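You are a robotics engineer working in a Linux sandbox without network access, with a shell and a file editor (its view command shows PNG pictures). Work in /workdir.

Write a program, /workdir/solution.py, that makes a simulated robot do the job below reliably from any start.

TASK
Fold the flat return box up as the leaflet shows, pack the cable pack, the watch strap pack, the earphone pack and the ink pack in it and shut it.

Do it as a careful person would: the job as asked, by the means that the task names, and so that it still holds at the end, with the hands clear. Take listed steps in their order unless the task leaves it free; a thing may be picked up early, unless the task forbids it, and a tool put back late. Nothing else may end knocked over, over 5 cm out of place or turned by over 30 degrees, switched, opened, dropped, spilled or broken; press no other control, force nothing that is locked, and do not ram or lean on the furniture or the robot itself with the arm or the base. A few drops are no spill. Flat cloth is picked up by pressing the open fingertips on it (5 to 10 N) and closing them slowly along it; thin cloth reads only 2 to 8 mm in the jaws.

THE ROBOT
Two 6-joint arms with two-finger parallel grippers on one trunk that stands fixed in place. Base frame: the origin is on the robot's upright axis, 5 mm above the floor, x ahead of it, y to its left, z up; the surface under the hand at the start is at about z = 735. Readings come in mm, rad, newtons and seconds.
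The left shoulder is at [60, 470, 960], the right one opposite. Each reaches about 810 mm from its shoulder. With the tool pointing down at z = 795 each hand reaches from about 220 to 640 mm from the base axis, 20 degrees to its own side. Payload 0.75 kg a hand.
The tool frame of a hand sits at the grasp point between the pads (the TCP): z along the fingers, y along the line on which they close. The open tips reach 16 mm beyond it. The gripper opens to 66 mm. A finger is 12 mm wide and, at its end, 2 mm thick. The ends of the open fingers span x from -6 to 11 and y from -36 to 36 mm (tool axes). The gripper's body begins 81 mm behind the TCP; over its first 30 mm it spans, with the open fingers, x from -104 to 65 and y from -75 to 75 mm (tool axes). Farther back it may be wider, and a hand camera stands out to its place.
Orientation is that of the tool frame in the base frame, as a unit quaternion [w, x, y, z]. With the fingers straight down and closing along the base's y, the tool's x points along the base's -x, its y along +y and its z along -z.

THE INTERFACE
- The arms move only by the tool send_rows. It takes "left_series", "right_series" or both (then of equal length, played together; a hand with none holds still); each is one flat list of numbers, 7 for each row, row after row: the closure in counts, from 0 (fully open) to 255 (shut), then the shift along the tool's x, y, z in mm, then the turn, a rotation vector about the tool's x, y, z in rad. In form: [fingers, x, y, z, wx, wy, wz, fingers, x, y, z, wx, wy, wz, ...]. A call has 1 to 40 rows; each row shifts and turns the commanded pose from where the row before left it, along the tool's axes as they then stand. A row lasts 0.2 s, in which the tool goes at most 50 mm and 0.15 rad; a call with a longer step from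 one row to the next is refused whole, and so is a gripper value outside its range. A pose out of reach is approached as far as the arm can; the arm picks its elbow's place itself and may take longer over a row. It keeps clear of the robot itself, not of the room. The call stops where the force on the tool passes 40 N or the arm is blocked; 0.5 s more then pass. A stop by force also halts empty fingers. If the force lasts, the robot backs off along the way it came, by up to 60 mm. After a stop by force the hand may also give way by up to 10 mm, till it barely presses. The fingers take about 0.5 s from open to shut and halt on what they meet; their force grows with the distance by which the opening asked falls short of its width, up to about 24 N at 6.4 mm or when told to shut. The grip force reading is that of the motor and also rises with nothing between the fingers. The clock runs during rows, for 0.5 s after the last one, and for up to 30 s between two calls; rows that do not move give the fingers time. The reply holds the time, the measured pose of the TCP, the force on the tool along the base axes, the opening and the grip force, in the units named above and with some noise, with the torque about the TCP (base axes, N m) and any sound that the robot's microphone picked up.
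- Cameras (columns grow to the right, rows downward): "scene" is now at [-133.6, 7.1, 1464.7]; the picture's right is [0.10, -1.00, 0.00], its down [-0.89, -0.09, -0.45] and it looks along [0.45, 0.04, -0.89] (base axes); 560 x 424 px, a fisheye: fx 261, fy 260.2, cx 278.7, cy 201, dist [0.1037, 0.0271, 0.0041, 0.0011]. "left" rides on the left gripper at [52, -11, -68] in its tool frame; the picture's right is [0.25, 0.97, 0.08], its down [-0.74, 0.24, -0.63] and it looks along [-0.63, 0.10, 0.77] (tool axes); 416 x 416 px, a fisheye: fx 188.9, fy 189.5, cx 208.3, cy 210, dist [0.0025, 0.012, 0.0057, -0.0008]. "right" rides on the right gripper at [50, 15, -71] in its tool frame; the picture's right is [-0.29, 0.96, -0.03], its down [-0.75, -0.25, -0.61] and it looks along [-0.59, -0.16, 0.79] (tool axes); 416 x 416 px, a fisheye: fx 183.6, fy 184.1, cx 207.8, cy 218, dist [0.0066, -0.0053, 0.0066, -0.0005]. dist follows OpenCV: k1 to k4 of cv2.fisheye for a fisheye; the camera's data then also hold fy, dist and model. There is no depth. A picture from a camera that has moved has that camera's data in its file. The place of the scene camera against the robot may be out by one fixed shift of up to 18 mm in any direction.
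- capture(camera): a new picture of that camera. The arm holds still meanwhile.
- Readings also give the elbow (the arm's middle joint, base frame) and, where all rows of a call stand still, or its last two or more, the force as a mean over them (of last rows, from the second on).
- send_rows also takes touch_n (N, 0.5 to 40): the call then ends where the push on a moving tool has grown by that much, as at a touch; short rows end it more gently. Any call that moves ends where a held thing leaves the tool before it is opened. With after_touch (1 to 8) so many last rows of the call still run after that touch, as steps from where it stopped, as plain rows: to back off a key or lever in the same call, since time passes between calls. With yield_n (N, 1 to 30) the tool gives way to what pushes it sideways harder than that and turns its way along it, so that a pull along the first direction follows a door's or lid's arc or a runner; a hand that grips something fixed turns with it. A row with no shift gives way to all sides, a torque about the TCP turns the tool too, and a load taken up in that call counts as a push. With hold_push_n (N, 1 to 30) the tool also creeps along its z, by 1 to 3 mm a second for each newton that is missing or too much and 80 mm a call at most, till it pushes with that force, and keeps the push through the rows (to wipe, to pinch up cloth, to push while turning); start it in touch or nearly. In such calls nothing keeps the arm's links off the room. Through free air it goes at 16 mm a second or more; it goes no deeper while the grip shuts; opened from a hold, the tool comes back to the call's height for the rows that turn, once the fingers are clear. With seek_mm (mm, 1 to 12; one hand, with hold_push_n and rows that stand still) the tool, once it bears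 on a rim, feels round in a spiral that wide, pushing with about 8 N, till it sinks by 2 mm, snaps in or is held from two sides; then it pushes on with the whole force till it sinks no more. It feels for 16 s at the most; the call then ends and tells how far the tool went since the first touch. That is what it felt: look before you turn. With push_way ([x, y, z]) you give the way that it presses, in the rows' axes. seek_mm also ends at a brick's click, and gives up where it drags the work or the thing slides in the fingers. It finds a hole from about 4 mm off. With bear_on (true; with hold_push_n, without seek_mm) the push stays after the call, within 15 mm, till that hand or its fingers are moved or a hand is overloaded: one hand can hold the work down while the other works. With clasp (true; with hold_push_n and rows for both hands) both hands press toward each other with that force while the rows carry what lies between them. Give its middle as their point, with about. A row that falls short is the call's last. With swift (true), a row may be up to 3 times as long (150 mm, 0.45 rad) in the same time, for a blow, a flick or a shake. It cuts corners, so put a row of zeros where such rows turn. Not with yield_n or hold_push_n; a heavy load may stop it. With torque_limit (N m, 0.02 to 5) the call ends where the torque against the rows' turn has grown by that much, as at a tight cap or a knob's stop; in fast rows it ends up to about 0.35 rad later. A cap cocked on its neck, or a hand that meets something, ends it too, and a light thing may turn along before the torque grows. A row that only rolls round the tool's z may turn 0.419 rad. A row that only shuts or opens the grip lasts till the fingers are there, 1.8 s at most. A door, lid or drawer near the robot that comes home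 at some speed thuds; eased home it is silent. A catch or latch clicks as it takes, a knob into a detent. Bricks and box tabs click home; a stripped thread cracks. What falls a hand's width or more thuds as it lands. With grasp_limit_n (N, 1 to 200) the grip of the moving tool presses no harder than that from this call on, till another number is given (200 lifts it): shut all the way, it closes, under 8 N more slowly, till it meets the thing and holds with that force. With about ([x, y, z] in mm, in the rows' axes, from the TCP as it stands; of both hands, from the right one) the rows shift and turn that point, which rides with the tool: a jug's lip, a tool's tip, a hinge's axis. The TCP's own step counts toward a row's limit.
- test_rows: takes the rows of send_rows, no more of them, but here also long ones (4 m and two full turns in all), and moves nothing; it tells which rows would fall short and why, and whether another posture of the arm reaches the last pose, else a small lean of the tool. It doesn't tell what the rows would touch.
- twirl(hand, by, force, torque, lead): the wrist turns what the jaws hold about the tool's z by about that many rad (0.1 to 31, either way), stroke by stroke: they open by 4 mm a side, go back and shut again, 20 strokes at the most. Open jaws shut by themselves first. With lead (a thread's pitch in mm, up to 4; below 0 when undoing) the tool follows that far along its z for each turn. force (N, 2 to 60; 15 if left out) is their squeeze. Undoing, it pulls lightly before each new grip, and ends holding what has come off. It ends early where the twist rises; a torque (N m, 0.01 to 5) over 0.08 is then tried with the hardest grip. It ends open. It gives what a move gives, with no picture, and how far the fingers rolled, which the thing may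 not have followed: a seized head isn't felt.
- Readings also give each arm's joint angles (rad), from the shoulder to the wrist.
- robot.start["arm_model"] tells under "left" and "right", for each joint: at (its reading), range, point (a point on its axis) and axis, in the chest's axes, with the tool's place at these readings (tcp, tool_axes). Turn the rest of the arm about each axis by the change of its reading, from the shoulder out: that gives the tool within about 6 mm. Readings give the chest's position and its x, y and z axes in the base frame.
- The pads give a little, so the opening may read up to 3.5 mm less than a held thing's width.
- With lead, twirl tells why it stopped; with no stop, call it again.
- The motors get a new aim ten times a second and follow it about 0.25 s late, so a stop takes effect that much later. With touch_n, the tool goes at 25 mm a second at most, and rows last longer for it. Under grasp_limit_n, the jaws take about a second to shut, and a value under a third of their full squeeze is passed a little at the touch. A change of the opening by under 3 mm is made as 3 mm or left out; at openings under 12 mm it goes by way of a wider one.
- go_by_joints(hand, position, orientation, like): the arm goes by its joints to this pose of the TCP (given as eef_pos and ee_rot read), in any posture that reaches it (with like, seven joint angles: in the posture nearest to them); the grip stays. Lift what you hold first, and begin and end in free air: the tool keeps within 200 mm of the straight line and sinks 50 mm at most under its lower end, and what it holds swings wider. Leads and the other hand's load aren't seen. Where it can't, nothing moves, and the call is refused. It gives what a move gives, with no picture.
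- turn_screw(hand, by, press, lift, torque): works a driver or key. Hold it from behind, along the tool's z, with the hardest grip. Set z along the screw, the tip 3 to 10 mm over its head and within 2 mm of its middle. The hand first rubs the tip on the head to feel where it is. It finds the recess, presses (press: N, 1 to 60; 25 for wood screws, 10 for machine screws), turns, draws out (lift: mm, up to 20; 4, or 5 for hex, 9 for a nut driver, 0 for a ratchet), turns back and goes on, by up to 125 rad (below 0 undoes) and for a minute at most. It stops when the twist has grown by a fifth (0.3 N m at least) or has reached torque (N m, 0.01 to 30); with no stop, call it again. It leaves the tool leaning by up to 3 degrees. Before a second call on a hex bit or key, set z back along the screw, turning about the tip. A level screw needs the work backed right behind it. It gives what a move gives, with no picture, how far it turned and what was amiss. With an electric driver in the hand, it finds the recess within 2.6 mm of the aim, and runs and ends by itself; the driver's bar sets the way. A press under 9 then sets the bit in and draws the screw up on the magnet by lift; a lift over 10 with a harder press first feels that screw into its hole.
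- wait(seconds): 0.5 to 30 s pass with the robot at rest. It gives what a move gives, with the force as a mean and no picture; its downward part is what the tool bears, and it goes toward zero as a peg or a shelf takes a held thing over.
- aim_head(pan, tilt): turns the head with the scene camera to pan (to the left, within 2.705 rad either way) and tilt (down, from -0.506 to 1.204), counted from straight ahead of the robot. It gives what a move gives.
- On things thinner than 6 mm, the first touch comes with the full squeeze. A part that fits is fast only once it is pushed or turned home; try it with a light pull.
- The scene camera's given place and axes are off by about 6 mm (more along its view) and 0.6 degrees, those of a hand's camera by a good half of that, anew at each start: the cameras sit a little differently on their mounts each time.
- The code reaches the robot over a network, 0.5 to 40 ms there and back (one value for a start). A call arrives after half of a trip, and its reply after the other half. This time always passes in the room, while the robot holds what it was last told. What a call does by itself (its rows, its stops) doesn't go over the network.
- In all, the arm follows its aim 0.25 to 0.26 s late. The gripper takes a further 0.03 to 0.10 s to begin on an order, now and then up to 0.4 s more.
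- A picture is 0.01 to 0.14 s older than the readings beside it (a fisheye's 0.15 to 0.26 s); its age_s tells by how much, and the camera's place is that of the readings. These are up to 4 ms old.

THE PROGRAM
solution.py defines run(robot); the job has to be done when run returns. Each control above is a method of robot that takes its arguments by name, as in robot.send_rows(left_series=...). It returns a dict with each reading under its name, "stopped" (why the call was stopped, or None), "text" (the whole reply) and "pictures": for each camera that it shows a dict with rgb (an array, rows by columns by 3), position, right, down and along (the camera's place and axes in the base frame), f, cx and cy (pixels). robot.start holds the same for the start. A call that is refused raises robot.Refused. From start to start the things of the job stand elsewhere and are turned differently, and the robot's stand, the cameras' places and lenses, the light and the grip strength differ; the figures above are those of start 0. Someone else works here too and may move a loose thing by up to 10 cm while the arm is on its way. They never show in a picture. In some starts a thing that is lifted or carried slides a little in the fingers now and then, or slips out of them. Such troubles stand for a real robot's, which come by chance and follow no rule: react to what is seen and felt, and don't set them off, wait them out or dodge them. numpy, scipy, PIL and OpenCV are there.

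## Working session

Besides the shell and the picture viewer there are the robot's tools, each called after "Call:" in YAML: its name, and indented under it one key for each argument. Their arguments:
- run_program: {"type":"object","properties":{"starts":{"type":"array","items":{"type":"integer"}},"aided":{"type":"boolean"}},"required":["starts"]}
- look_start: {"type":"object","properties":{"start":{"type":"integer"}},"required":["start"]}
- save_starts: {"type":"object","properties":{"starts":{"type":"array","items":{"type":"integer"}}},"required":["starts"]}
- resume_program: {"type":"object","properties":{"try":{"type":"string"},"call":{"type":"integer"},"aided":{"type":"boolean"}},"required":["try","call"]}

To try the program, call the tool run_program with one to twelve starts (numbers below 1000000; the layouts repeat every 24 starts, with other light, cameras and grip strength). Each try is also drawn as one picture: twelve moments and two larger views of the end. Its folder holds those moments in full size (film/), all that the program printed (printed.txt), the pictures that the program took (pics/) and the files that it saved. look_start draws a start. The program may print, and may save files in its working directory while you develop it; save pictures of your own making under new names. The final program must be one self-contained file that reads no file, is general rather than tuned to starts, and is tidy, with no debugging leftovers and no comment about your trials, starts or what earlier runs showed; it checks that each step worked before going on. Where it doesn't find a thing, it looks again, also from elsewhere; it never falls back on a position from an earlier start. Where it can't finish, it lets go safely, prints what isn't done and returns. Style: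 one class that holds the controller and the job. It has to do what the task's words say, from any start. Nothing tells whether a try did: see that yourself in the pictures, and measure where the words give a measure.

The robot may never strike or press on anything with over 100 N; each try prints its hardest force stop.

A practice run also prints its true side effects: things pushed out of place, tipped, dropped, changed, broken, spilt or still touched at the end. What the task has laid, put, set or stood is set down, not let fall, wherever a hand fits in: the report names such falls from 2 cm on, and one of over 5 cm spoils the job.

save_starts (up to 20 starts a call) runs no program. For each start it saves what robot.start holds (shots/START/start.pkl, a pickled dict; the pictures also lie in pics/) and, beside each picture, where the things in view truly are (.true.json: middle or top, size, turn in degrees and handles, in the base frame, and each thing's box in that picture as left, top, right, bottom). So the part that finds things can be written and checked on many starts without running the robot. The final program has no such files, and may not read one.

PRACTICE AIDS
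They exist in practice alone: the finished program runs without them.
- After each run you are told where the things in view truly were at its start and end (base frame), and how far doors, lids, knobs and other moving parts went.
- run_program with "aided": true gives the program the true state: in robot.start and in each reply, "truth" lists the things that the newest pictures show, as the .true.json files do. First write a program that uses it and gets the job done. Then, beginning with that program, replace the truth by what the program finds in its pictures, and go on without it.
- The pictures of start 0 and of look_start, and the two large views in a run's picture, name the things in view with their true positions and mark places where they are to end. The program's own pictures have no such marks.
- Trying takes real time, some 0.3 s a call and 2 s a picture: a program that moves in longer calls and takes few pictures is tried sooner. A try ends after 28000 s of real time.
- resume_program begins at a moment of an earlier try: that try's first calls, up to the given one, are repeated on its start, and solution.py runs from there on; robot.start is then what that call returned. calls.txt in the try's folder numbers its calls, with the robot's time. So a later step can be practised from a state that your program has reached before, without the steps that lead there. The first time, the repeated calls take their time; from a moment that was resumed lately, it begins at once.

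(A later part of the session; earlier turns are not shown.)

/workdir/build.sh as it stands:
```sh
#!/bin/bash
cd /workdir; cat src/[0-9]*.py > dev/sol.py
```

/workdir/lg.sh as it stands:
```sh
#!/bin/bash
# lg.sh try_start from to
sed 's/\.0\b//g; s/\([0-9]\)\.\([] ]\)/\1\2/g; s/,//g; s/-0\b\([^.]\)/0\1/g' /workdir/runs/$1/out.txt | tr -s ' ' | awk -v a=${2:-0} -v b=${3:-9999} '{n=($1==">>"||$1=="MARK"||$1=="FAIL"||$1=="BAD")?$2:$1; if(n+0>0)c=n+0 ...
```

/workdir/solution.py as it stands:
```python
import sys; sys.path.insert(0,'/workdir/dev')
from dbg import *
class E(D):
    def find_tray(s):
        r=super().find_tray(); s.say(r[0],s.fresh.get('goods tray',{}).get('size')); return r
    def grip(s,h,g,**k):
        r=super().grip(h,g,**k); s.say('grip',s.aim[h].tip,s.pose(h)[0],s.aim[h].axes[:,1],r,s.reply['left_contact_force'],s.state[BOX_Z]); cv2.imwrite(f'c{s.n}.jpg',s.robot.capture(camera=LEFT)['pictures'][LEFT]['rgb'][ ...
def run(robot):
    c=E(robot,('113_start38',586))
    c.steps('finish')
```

```bash
cd /workdir && cat src/4*.py src/5*.py; cat dev/dbg.py
```

```text
    # ---------------------------------------------------------------- the tray

    def move_tray(self, goal, tolerance, packs=()):
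        """The left hand slides the tray by its rim, clear of the packs on it, until its middle is at a goal."""
        tried = []
        for attempt in range(4):
            tray, drops, picture = self.find_tray()
            shift = vec(*goal[:2], tray[2]) - tray[:3]
            if norm(shift) < tolerance + 6 * attempt and abs(wrap(goal[3] - tray[3], 180)) < 20:
                return
            require(attempt < 3, "the tray can't be moved")
            taken = np.vstack([tray[:3], *tried] + [border(self.footprint(picture, pack, tray, 140)[0]) for pack in packs])
            swing = turn(UP, np.clip(wrap(goal[3] - tray[3], 180), -40, 40))
            options = []
            for point, side in zip(border(tray, -4), np.repeat(range(4), 9)):
                across = turn(UP, tray[3] + 90 * side) @ EX
                grasp = Aim(vec(*point[:2], self.state[BOX_Z] + TRAY_FLOOR + 2), leaning(across), 30 if packs else 50)
                aims = [grasp, Aim(tray[:3] + shift + swing @ (grasp.tip - tray[:3]), swing @ grasp.axes, 0)]
                ease = min(.08, self.ease(LEFT, aligned(aims, self.way_round(LEFT, aims))))
                lever = norm(np.cross(point - tray[:3], unit(shift)))
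                options.append((min(32, norm(taken - point).min()) + 50 * min(.4, drops[side]) + 300 * ease - .12 * lever, aims))
            grasp, end = max(options, key=lambda option: option[0])[1]
            tried.append(grasp.tip)
            self.fly(LEFT, grasp._replace(tip=grasp.tip + 22 * UP), end)
            self.go(LEFT, grasp, step=6, pressing=True)
            if self.grip(LEFT, 0) > .8:
                self.go(LEFT, end, step=10, holding=.8, pressing=True)
            self.let_go(LEFT)

    def make_room(self):
        """Slides the tray out of the box's way, to where the left hand reaches all of it."""
        tray = self.tray = self.find_tray()[0]
        corners = border(tray, 0, (-.5,))
        shift = vec(min(0, max(325 - tray[0], 470 - corners[:, 0].max())), max(0, RELAY[1] + 42 - corners[:, 1].min()))
        if shift[1] > 5 or norm(corners[:, :2] - self.shoulder[LEFT][:2]).max() > 615:
            self.move_tray(tray + np.r_[shift, np.zeros(4)], 8, PACKS)

    def put_tray_back(self):
        """Pushes the shut box aside if it stands in the tray's old place, and slides the tray there."""
        overlap = self.outline(self.state, ZERO)[:, 1].max() + 15 - border(self.tray, 0, (-.5,))[:, 1].min()
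        if overlap > 0:
            aims = [self.at(vec(0, y - WALL_Y, 22), leaning(EX), WIDE) for y in (-28, overlap - 8, overlap - 20)]
            self.fly(RIGHT, *aims)
            self.go(RIGHT, *aims)
            self.state[BOX_X:BOX_YAW] = self.place(overlap * EY)
        self.move_tray(self.tray, 22)

    # ---------------------------------------------------------------- packing

    def over(self, hand, block, height, gap):
        """The aim with the fingers across a pack's width; it leans where it is far out or close to the trunk."""
        back = (self.shoulder[hand] - block[:3]) * (1, 1, 0)
        lean = np.clip((norm(back) - 575) / 3.5, 0, 20) * unit(back) + np.clip((270 - block[0]) / 1.6, 0, 35) * EX
        return Aim(block[:3] + height * UP, leaning(turn(UP, block[3]) @ EX, lean), gap)

    def picker(self, block):
        """The hand that is to take a pack from where it lies, with the other hand out of its way."""
        hand, other = HANDS if norm(block[:2] - self.shoulder[RIGHT][:2]) < 560 else HANDS[::-1]
        self.park(other)
        return hand

    def seek(self, pack, around, from_afar):
        if from_afar:
            self.park(*HANDS)
            return self.footprint(self.capture(SCENE), pack, around, 260)[0]
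        hand = self.picker(around)
        self.overlook(hand, vec(*around[:2], self.state[BOX_Z]), 260)
        return self.recognise(self.capture(hand), pack, around, 200)[0]

    def hover(self, pack, guess):
        """Brings a hand squarely over a pack, and tells the hand and the pack's footprint."""
        block = guess
        for attempt in range(4):
            for _ in range(3):
                hand = self.picker(block)
                near = norm(self.aim[hand].tip[:2] - block[:2]) < 100
                self.fly(hand, self.over(hand, block, HOVER, WIDE), height=HOVER if near or hand == LEFT else None)
                last, (block, clearness) = block, self.recognise(self.capture(hand), pack, block, 110)
                if clearness < .05:
                    break
                if clearness > .09 and norm(block[:2] - last[:2]) < 10 and abs(wrap(block[3] - last[3], 180)) < 15:
                    return hand, block
            block = self.seek(pack, guess, attempt % 2 == 0)
        raise RuntimeError(f"the {pack.name} isn't to be seen")

    def berth(self, pack, block):
        """A pack's place in the box, which leaves room for the fingers and for the lid's wings and flap."""
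        x, y = np.multiply(pack.corner, (66 - block[5] / 2, 44 - block[4] / 2))
        return vec(*self.place(vec(x, y + 2, CARD)), self.state[BOX_YAW] + 90, *block[4:])

    def transfer(self, hand, block, goal, room):
        """Takes a pack with a light grip and sets it down at a goal."""
        self.fly(hand, self.over(hand, block, 32, block[4] + room), height=32)
        self.go(hand, self.over(hand, block, GRIP_HEIGHT, block[4] + room), step=6)
        require(self.pose(hand)[0][2] < block[2] + GRIP_HEIGHT + 5, "a finger is blocked")
        width = self.grip(hand, 0, grasp_limit_n=8)
        require(abs(width - block[4]) < 8, "it isn't in the fingers")
        self.fly(hand, self.over(hand, goal, GRIP_HEIGHT + 8, 0), height=HOVER if hand == RIGHT else 38, holding=width - 6)
        self.go(hand, self.over(hand, goal, GRIP_HEIGHT, 0), step=3, holding=width - 6)
        self.grip(hand, width + 7)
        self.go(hand, self.over(hand, goal, HOVER, width + 7), step=12, grasp_limit_n=200)

    def stow(self, pack, block):
        """Only the right hand reaches into the box, so the left hand passes it the packs that lie too far."""
        for attempt in range(10):
            hand, block = self.hover(pack, block)
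            goal = self.berth(pack, block)
            if norm(block[:2] - goal[:2]) < 4 + attempt and abs(wrap(block[3] - goal[3], 180)) < 8 + attempt:
                return block
            if hand == LEFT:
                goal = vec(*RELAY, block[2] - TRAY_FLOOR, 90, *block[4:])
            try:
                self.transfer(hand, block, goal, (14, 10, 20)[attempt % 3])
                block = vec(*goal[:2], block[2], *goal[3:])
            except self.troubles as trouble:
                print(f"{pack.name}: {trouble}")
                self.let_go(hand)
                block = self.seek(pack, self.pose(hand)[0], False)
        raise RuntimeError(f"the {pack.name} can't be put in the box")

    def pack_all(self):
        for pack in PACKS:
            block = self.seek(pack, vec(*RELAY) + (30, 120), True)
            self.survey()
            self.stow(pack, block)

    # ---------------------------------------------------------------- the lid

    def tuck_lid(self):
        """The right hand spans back wall and lid and lowers the lid, while the left guides the flap in."""
        def pushing(wall, lid, reach, clear):
            return self.at(lid_point(wall, lid, reach, -clear), leaning(EY, 55 * EY), WIDE, -1)

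        def spanning(lid):
            heel = vec(0, WALL_Y + CARD / 2, 38)
            point = min((lid_point(90, lid, reach, -CARD / 2) for reach in np.arange(40, 70, .25)),
                        key=lambda point: abs(norm(point - heel) - WIDE))
            return point, leaning(EY, bearing(heel[1] - point[1], point[2] - heel[2]) * EY), WIDE

        def guiding(lid, flap, clear=2.5):
            return beyond(EY, (WALL, 90), (LID, 90 + lid), (25, 90 + lid + flap), (clear, lid + flap)), guide, 0

        def steer(**paths):
            """Plays both hands' paths, and then makes up for most of what the card has pushed them off by."""
            self.play({hand: [self.at(point + lack[hand], axes, gap, -1) for point, axes, gap in path]
                       for hand, path in paths.items()})
            for hand, path in paths.items():
                lack[hand] = np.clip(lack[hand] + .7 * (path[-1][0] - self.fingertip(hand, -EY)), -15, 15)
            y, z = (self.fingertip(RIGHT, -EY) - lid_point(90, 90, 0, -CARD / 2))[1:]
            return bearing(z, -y)

        stop, lack = vec(0, -WALL_Y - CARD, 38), dict.fromkeys(HANDS, ZERO)
        self.park(RIGHT)
        guide = self.lean_away(stop, 55)
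        self.fly(LEFT, self.at(stop - 15 * EY, guide), height=70)
        self.go(LEFT, self.at(stop, guide))
        raising = [pushing(*stage) for stage in ((39, 0, 110, 16), (60, 0, 100, 6), (75, 0, 70, 4), (85, 5, 56, 4), (90, 33, 55, 3))]
        self.fly(RIGHT, pushing(36, 0, 135, 27), *raising, self.at(*spanning(90), -1), height=220)
        self.go(RIGHT, *raising, step=6)
        steer(right=[spanning(lid) for lid in range(42, 67, 3)])
        for _ in range(3):
            angle = steer(right=[spanning(66)])
        self.go(LEFT, self.at(stop + (0, -28, 4), guide), self.at(stop + (0, -28, 42), guide), self.at(*guiding(angle, 70, 12)))
        self.settle(LEFT)
        steer(left=[guiding(angle, 70, 8)] + [guiding(angle, flap) for flap in range(70, 111, 8)], right=[spanning(66)])
        for lids in ((66,), (68, 70, 72), (73, 75, 77)):
            steer(left=[guiding(lid, 109) for lid in lids], right=list(map(spanning, lids)))
        tucked = any(steer(right=[spanning(79), spanning(82)]) > 80 for _ in range(3))
        self.go(LEFT, self.at(stop + (0, -18, 20), guide))
        require(tucked, "the flap doesn't go in")
        require(steer(right=list(map(spanning, (85, 88, 91, 91)))) > 83, "the lid is blocked")
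        steer(right=[spanning(93)])
        self.pause(8)

    def press_shut(self):
        """Presses the lid's edge and the double wall beside it flush."""
        def pressed(height, push=0):
            return self.at(vec(0, -64, height), leaning(EX), WIDE, force=-push * UP)

        self.fly(RIGHT, pressed(60))
        self.go(RIGHT, pressed(49), pressed(48, 26), step=4, rest=10, pressing=True)
        self.go(RIGHT, pressed(49), pressed(60))

    def shut(self):
        def tuck(attempt):
            try:
                self.tuck_lid()
            finally:
                self.expect(("back wall", "lid"), (50, 40))
                self.park(LEFT)

        self.park(LEFT)
        self.survey()
        self.bend("lid", 82, 91, tuck, others={"back wall": 88, "flap": 88}, focus=130 * EY)
        self.press_shut()

    # ---------------------------------------------------------------- the job

    def prepare(self):
        self.find_box()
        for hand in HANDS:
            self.calibrate(hand)
        self.make_room()
        self.park(LEFT)
        self.survey()

    def finish(self):
        self.put_tray_back()
        self.survey({"lid": 91}, 130 * EY)
        self.park(*HANDS)
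        require(self.fold("lid") > 80, "the lid has come open")

    def withdraw(self):
        for hand in HANDS:
            with suppress(*self.troubles):
                self.let_go(hand)
        with suppress(*self.troubles):
            if self.tray is not None:
                self.put_tray_back()
        with suppress(*self.troubles):
            self.park(*HANDS)

    def work(self):
        """Takes the steps in the leaflet's order; if one fails for good, tells which are left."""
        steps = [("finding the box", self.prepare), ("folding the sides", self.fold_sides),
                 ("folding the front", self.fold_front), ("folding the back and the lid", self.fold_back),
                 ("packing", self.pack_all), ("shutting the lid", self.shut), ("tidying up", self.finish)]
        for index, (_, step) in enumerate(steps):
            try:
                step()
            except self.troubles as trouble:
                self.withdraw()
                print(f"Stopped because {trouble}. Not done:", ", ".join(name for name, _ in steps[index:]))
                return
        print("The box is folded, packed and shut.")


def run(robot):
    BoxPacker(robot).work()
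import pickle,traceback,time,builtins,sol
from sol import *
np.set_printoptions(precision=1,suppress=True,linewidth=200)
SHORT={n:''.join(w[0] for w in n.split()) for n in FOLD}; SHORT.update({'lid':'lid','flap':'flap'})
def tname(n): return 'flat return box '+n.replace('wing','lid wing').replace('flap','lid flap')
def overlay(c,p,state,sc=1.5):
    im=cv2.resize(p['rgb'][:,:,::-1].copy(),None,fx=sc,fy=sc,interpolation=cv2.INTER_CUBIC)
    o,P,px,w,sl=c.contour(p,state); m,f=c.find_edges(p,px,w,3)
    for a,mm,ff in zip(px,m,f): cv2.circle(im,tuple(np.int32((a+.5)*sc*8-4)),8,(0,255,0) if ff and abs(mm)<1 else (0,0,255) if ff else (255,0,255),-1,cv2.LINE_AA,3)
    return im
RAW=('rgb','f','fy','cx','cy','dist','camera','mount','joints')
class D(BoxPacker):
    verbose=(); side=ZERO; heard=''
    def __init__(s,robot,state=None):
        s.out=open('out.txt','w'); sol.print=s.say; s.n=0; s.T={}; s.fresh={}
        if state: s.robot=robot; s.reply=robot.start; s.__dict__.update(pickle.load(open(f'/workdir/runs/{state[0]}/state_{state[1]}.pkl','rb')))
        else: super().__init__(robot)
        s.troubles=RuntimeError,robot.Refused; s.__dict__.setdefault('faces',{}); s.split=0; s.watch=(); s.side=ZERO
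    def dump(s): return {k:v for k,v in s.__dict__.items() if k not in('robot','reply','out','verbose','troubles','tr','bend')}
    def mark(s,tag=''): pickle.dump(s.dump(),open(f'state_{s.n}.pkl','wb')); tag and s.say('MARK',s.n,tag,int(s.reply['time_s']))
    def say(s,*a): builtins.print(*a,file=s.out,flush=True)
    def where(s): return [f.name for f in traceback.extract_stack() if f.filename.endswith('sol.py')]
    def call(s,control,**k):
        s.n+=1; r=super().call(control,**k)
        if 'truth' in r: s.fresh={t['name']:t for t in r['truth']}; s.T.update(s.fresh)
        w=s.where(); tag=([x for x in w if x not in('play','go','fly','grip','<lambda>','settle','pause')] or [''])[-1]
        if control in('send_rows','wait'):
            for l in r['text'].split('\n'):
                if not l.startswith(('left_','right_','time','chest','head','stops so far','left joints allow','right joints allow')): s.say('  >>',s.n,tag,l.replace('; the commanded pose is now the measured one','').replace('the held thing left the tool','LEFT')[:130])
            if set(w)&set(s.verbose) and 'settle' not in w:
                for h in HANDS:
                    if h+'_series' in k: s.say('   ',s.n,tag,h[0],s.fingertip(h,s.side),'e',((s.pose(h)[0]-s.aim[h].tip)@s.heading()).round(),'g',s.gap(h),round(r[h+'_finger_force']),'F',(r[h+'_contact_force']@s.heading()).round(),s.tr(s.watch))
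        return r
    watch=(); split=0
    def play(s,paths,**k):
        n=max(map(len,paths.values())); w=s.where()
        if not(s.split and set(w)&set(s.verbose)) or {'fly','park','overlook'}&set(w): return super().play(paths,**k)
        for i in range(0,n,s.split): super().play({h:p[i:i+s.split] or p[-1:] for h,p in paths.items()},**k)
    def compensate(s,h,aim):
        r=super().compensate(h,aim); q=s.driven[h]; m=np.minimum(s.limits[:,1]-q,q-s.limits[:,0]); m[2]=min(m[2],(q[2]-s.crank)/4); m[4]=min(m[4],q[4]/4)
        if m.min()<.035:
            key=(h,int(m.argmin()),[x for x in s.where() if x not in('play','go','fly','grip','<lambda>','settle','<listcomp>','<dictcomp>')][-1]); T=s.__dict__.setdefault('tight',{}); T[key]=min(T.get(key,9),round(float(m.min()),3))
        return r
    def tr(s,names): return ' '.join('%s%s'%(SHORT[n],'%.0f'%s.fresh[tname(n)]['now'] if tname(n) in s.fresh else '?') for n in names)
    def truebox(s):
        T=s.fresh; b=T.get('flat return box')
        if not b: return None
        a=b['yaw']
        for u,v,k in(('right side','left side',0),('flap','front wall',90),('back wall','front wall',90)):
            if tname(u) in T and tname(v) in T: a=bearing(*np.subtract(T[tname(u)]['pivot'],T[tname(v)]['pivot'])[:2])-k; break
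        return vec(*b['centre'],a)-(0,0,1.5,0)
    def update(s,pictures,state,spreads):
        before=(s.state.copy(),s.doubt.copy(),np.array(state),spreads); ag=s.agreement; res=[]
        s.agreement=lambda p,st:res.append((ag(p,st),st)) or res[-1][0]
        ok=super().update(pictures,state,spreads); del s.agreement; (a,b),st=res[np.argmax([r[0][0]-3*r[0][1]-3*i for i,r in enumerate(res)])]
        s.quality='%d/%d'%(a,b); w=s.where()
        if not ok: s.say('  BAD',s.n,w[-1],s.quality)
        if 'calibrate' not in w or not ok:
            for p in pictures: cv2.imwrite(f'p{s.n:04d}_{p["camera"]}.jpg',overlay(s,p,st))
        pickle.dump((before,[{k:p[k] for k in RAW if k in p} for p in pictures],s.fresh,s.hues,s.shoulder,s.links,s.crank),open(f'u{s.n:04d}.pkl','wb'))
        return ok
    def survey(s,folds=(),*a,**k):
        super().survey(folds,*a,**k); s.report(folds)
    def glance(s,*a): r=super().glance(*a); s.say('glance',end='') if 0 else 0; s.report(()); return r
    def report(s,folds):
        s.mark(); t=s.truebox(); e=''
        if t is not None:
            d=s.state[40:44]-t; d[3]=wrap(d[3]); s.__dict__.setdefault('off',d); e=' '.join('%.0f'%x for x in(d-s.off)[[0,1,3]])
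        out=[]
        for n in FOLD:
            tv=s.fresh.get(tname(n),{}).get('now')
            if n in dict(folds) or tv is not None and abs(tv-s.fold(n))>4: out.append('%s=%.0f'%(SHORT[n],s.fold(n))+('(%.0f)'%tv if tv is not None else ''))
        s.say(s.n,'%ds'%s.reply['time_s'],s.state[[40,41,43]].round(),'e',e,s.quality,*out)
    def steps(s,*names):
        try:
            for n in names:
                n() if callable(n) else getattr(s,n)(); s.mark(n if isinstance(n,str) else 'x')
        except Exception as e:
            s.say('FAIL',s.n,repr(e),[(f.name,f.lineno) for f in traceback.extract_tb(e.__traceback__)][-5:]); s.mark()
        s.say('TIGHT',s.__dict__.get('tight'))
    def footprint(s,p,pack,around,reach,*g):
        b,q=super().footprint(p,pack,around,reach,*g); t=s.fresh.get(pack.name); e=''
        if t: e='e %.0f %.0f a%.0f s%.0f %.0f'%(*(b[:2]-t['centre'][:2]-s.__dict__.get('off',ZERO)[:2]),wrap(b[3]-t['yaw']-90*(t['size'][0]>t['size'][1]),180),*(b[4:]-sorted(t['size'][:2])))
        pickle.dump(([({k:p[k] for k in RAW if k in p},s.state.copy(),pack.name,p['camera'],s.fresh,(around,reach))],s.hues,s.shoulder,s.links,s.crank),open(f'k{s.n:04d}.pkl','wb'))
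        if 'stow' in s.verbose or q<.2 and p['camera']!=SCENE or q<.06: s.say('  ',s.n,pack.name[:5],p['camera'][0],b[[0,1,3,4,5]].round(),'q%.2f'%q,e)
        return b,q
    def stow(s,pack,block):
        b=super().stow(pack,block); s.mark(); s.say(s.n,'%ds'%s.reply['time_s'],pack.name[:5],((b[:3]-s.origin())@s.heading())[:2].round(),b[4:].round()); return b
```

```bash
cd /workdir && ./build.sh && cp dev/sol.py solution.py && ./lg.sh 113_start33 150 330 | cut -c1-180
```

```text
154 335s [ 366 -309 10] e -1 2 0 197/9 lbe=-10(-2)
161 351s [ 366 -308 10] e 0 2 0 159/11 lbe=-10(-2)
173 379s [ 365 -308 10] e -1 1 0 135/10 rfe=88 lbe=-10(-2)
184 408s [ 366 -308 10] e -1 2 0 117/10 lfe=86(89) lbe=-10(-2)
195 432s [ 365 -307 10] e -1 3 0 100/10 iw=16 lbe=-10(-2)
205 455s [ 366 -309 10] e -1 1 0 180/0 fw=38 iw=13(14) lbe=-10(-2)
217 477s [ 367 -309 10] e -1 -1 0 174/8 fw=37 iw=41(39) lbe=-10(-2)
232 512s [ 343 -197 -95] e -1 1 0 252/0 lbe=-9(-2)
 >> 249 send stopped in row 6 (left hand): the force on the tool passed its limit at 40 N (the readings are from after the stop)
front wall: a hand ran into something
253 538s [ 341 -146 -88] e -1 1 0 175/13 fw=53(52) wt=38(36) iw=67(71) lbe=-9(-2)
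262 560s [ 365 -307 9] e -1 0 0 194/6 lbe=-9(-2)
269 575s [ 365 -306 9] e -1 1 0 151/8 lbe=-9(-2)
284 609s [ 346 -196 -95] e -2 -1 0 239/1 lbe=-9(-2)
304 634s [ 331 -195 -96] e -3 1 0 143/26 fw=45(52) wt=84(37) iw=95(71) lbe=-9(-3)
312 652s [ 366 -303 9] e -1 2 0 136/36 fw=45(52) wt=84(37) iw=95(70) lbe=-9(-3)
319 667s [ 366 -305 8] e -1 0 0 127/19 fw=45(52) wt=84(37) iw=95(70) lbe=-9(-3)
 >> 323 send stopped in row 5 (right hand): the force on the tool passed its limit at 47 N (the readings are from after the stop)
front wall: a hand ran into something
328 679s [ 366 -301 9] e -2 1 0 156/7 fw=43(44) wt=38(37) iw=69(70) lbe=-9(-3)
FAIL 328 RuntimeError("the front wall doesn't stay folded") [('steps' 77) ('fold_front' 1164) ('bend' 912) ('require' 253)]
TIGHT None
```

Call:
run_program:
  starts: [24,41]

```text
start 24: the program ran to its end; ended at 1224 s after 580 calls; force stops 0; side effects: none; picture: runs/116_start24/film.png
truly, at the start (base frame, mm): flat return box middle [328.0, -184.0, 737.0], turned -73.0 degrees; cable pack middle [410.0, 170.0, 748.0], turned -80.0 degrees; flat return box inside top [330.0, -183.0, 738.0], turned -73.0 degrees; watch strap pack middle [404.0, 101.0, 747.0], turned -84.0 degrees; earphone pack middle [311.0, 173.0, 749.0], turned -91.0 degrees; ink pack middle [325.0, 89.0, 749.0], turned 40.0 degrees; goods tray middle [362.0, 147.0, 741.0], turned -86.0 degrees; flat return box left side middle [297.0, -79.0, 737.0], turned to 0.0 degrees (shut 90.0, open 0.0); flat return box back wall middle [416.0, -157.0, 737.0], turned to -0.0 degrees (shut 90.0, open 0.0); flat return box left back ear middle [384.0, -53.0, 737.0], turned to 0.0 degrees (shut 90.0, open 0.0); flat return box front wall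 middle [241.0, -210.0, 737.0], turned to -0.0 degrees (shut 90.0, open 0.0); flat return box left front ear middle [207.0, -107.0, 737.0], turned to -0.0 degrees (shut 90.0, open 0.0); flat return box wall top middle [216.0, -218.0, 737.0], turned to -0.0 degrees (shut 90.0, open 0.0); flat return box right side middle [360.0, -288.0, 737.0], turned to 0.0 degrees (shut 90.0, open 0.0); flat return box inner wall middle [192.0, -225.0, 737.0], turned to 0.0 degrees (shut 90.0, open 0.0); flat return box right back ear middle [447.0, -261.0, 737.0], turned to 0.0 degrees (shut 90.0, open 0.0)
truly, at the end (base frame, mm): flat return box middle [303.0, -151.0, 737.0], turned -168.0 degrees; cable pack middle [352.0, -169.0, 747.0], turned -77.0 degrees; flat return box inside top [304.0, -153.0, 738.0], turned -168.0 degrees; ink pack middle [342.0, -117.0, 748.0], turned 103.0 degrees; goods tray middle [362.0, 147.0, 741.0], turned -86.0 degrees; flat return box back wall middle [318.0, -220.0, 760.0], turned to 87.2 degrees (shut 90.0, open 0.0); red t-shirt middle [569.0, 383.0, 772.0], its own corners (two of the hem, then the upper outer ends) [[501.0, 388.0, 741.0], [562.0, 383.0, 741.0], [606.0, 294.0, 744.0], [510.0, 444.0, 741.0]], the middle of its top edge [672.0, 363.0, 741.0], 19% lying open; flat return box lid middle [305.0, -158.0, 782.0], turned to 92.6 degrees (shut 90.0, open 0.0); returns basket middle [578.0, 375.0, 769.0], turned -88.0 degrees; flat return box right lid wing middle [225.0, -172.0, 765.0], turned to 95.0 degrees (shut 90.0, open 0.0); flat return box right side middle [219.0, -169.0, 760.0], turned to 90.4 degrees (shut 90.0, open 0.0); flat return box left side middle [388.0, -133.0, 760.0], turned to 90.1 degrees (shut 90.0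, open 0.0); flat return box wall top middle [290.0, -86.0, 782.0], turned to 87.1 degrees (shut 90.0, open 0.0); flat return box front wall middle [289.0, -83.0, 760.0], turned to 89.4 degrees (shut 90.0, open 0.0); flat return box inner wall middle [290.0, -90.0, 760.0], turned to 92.0 degrees (shut 90.0, open 0.0); flat return box lid flap middle [291.0, -95.0, 764.0], turned to 86.9 degrees (shut 90.0, open 0.0)
truly, parts that move: flat return box left side turns from 90 (shut) to 0 (open) degrees: 0 at the start, -1.4 to 141.3 on the way, 90.1 at the end; flat return box back wall turns from 90 (shut) to 0 (open) degrees: -0 at the start, -2.8 to 90.6 on the way, 87.2 at the end; flat return box left back ear turns from 90 (shut) to 0 (open) degrees: 0 at the start, -10.9 to 157 on the way, 89.4 at the end; flat return box front wall turns from 90 (shut) to 0 (open) degrees: -0 at the start, -2.7 to 90.6 on the way, 89.4 at the end; flat return box left front ear turns from 90 (shut) to 0 (open) degrees: -0 at the start, -10.6 to 151.3 on the way, 89.6 at the end; flat return box wall top turns from 90 (shut) to 0 (open) degrees: -0 at the start, -3.2 to 88.4 on the way, 87.1 at the end; flat return box right side turns from 90 (shut) to 0 (open) degrees: 0 at the start, 0 to 146.1 on the way, 90.4 at the end; flat return box inner wall turns from 90 (shut) to 0 (open) degrees: 0 at the start, -0.1 to 126 on the way, 92 at the end
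left side: it slipped from the fingers
cable pack: a finger is blocked
earphone pack: a finger is blocked
The box is folded, packed and shut.

start 41: the program ran to its end; ended at 1230 s after 588 calls; force stops 0; side effects: none; picture: runs/116_start41/film.png
truly, at the start (base frame, mm): flat return box middle [422.0, -370.0, 739.0], turned -152.0 degrees; cable pack middle [475.0, 38.0, 750.0], turned -2.0 degrees; flat return box inside top [423.0, -371.0, 740.0], turned -152.0 degrees; watch strap pack middle [485.0, -63.0, 750.0], turned -125.0 degrees; earphone pack middle [393.0, 16.0, 750.0], turned 73.0 degrees; ink pack middle [394.0, -73.0, 751.0], turned 9.0 degrees; flat return box right side middle [326.0, -422.0, 739.0], turned to 0.0 degrees (shut 90.0, open 0.0); flat return box back wall middle [466.0, -450.0, 739.0], turned to -0.0 degrees (shut 90.0, open 0.0); flat return box front wall middle [379.0, -289.0, 739.0], turned to -0.0 degrees (shut 90.0, open 0.0); flat return box right back ear middle [370.0, -502.0, 739.0], turned to 0.0 degrees (shut 90.0, open 0.0); flat return box right front ear middle [282.0, -339.0, 739.0], turned to -0.0 degrees (shut 90.0, open 0.0); flat return box wall top middle [366.0, -266.0, 739.0], turned to -0.0 degrees (shut 90.0, open 0.0); flat return box left side middle [518.0, -318.0, 739.0], turned to 0.0 degrees (shut 90.0, open 0.0); flat return box inner wall middle [354.0, -244.0, 739.0], turned to 0.0 degrees (shut 90.0, open 0.0); flat return box left back ear middle [562.0, -398.0, 739.0], turned to 0.0 degrees (shut 90.0, open 0.0); flat return box lid middle [507.0, -526.0, 739.0], turned to 0.0 degrees (shut 90.0, open 0.0)
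truly, at the end (base frame, mm): flat return box middle [336.0, -224.0, 739.0], turned -171.0 degrees; cable pack middle [382.0, -250.0, 749.0], turned 100.0 degrees; flat return box inside top [336.0, -226.0, 740.0], turned -171.0 degrees; earphone pack middle [299.0, -256.0, 749.0], turned 99.0 degrees; ink pack middle [373.0, -194.0, 750.0], turned 101.0 degrees; flat return box back wall middle [346.0, -294.0, 761.0], turned to 87.2 degrees (shut 90.0, open 0.0); flat return box right back ear middle [285.0, -299.0, 761.0], turned to 89.3 degrees (shut 90.0, open 0.0); flat return box left back ear middle [406.0, -280.0, 761.0], turned to 89.3 degrees (shut 90.0, open 0.0); flat return box lid middle [337.0, -231.0, 784.0], turned to 92.0 degrees (shut 90.0, open 0.0); flat return box right lid wing middle [259.0, -240.0, 768.0], turned to 101.1 degrees (shut 90.0, open 0.0); flat return box right side middle [250.0, -237.0, 761.0], turned to 89.4 degrees (shut 90.0, open 0.0); flat return box left lid wing middle [417.0, -216.0, 768.0], turned to 90.6 degrees (shut 90.0, open 0.0); flat return box left side middle [421.0, -211.0, 761.0], turned to 89.4 degrees (shut 90.0, open 0.0); flat return box wall top middle [326.0, -159.0, 784.0], turned to 87.3 degrees (shut 90.0, open 0.0); flat return box lid flap middle [327.0, -167.0, 767.0], turned to 87.4 degrees (shut 90.0, open 0.0); flat return box inner wall middle [326.0, -163.0, 762.0], turned to 91.8 degrees (shut 90.0, open 0.0)
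truly, parts that move: flat return box right side turns from 90 (shut) to 0 (open) degrees: 0 at the start, 0 to 144.9 on the way, 89.4 at the end; flat return box back wall turns from 90 (shut) to 0 (open) degrees: -0 at the start, -1.9 to 90.6 on the way, 87.2 at the end; flat return box front wall turns from 90 (shut) to 0 (open) degrees: -0 at the start, -0.2 to 90.7 on the way, 89.3 at the end; flat return box right back ear turns from 90 (shut) to 0 (open) degrees: 0 at the start, -24.7 to 152.2 on the way, 89.3 at the end; flat return box right front ear turns from 90 (shut) to 0 (open) degrees: -0 at the start, -24.7 to 152.5 on the way, 89.6 at the end; flat return box wall top turns from 90 (shut) to 0 (open) degrees: -0 at the start, -1.6 to 89.1 on the way, 87.3 at the end; flat return box left side turns from 90 (shut) to 0 (open) degrees: 0 at the start, 0 to 143.6 on the way, 89.4 at the end; flat return box inner wall turns from 90 (shut) to 0 (open) degrees: 0 at the start, -0.1 to 125.6 on the way, 91.8 at the end
left side: it slipped from the fingers
cable pack: it slipped from the fingers
The box is folded, packed and shut.
```

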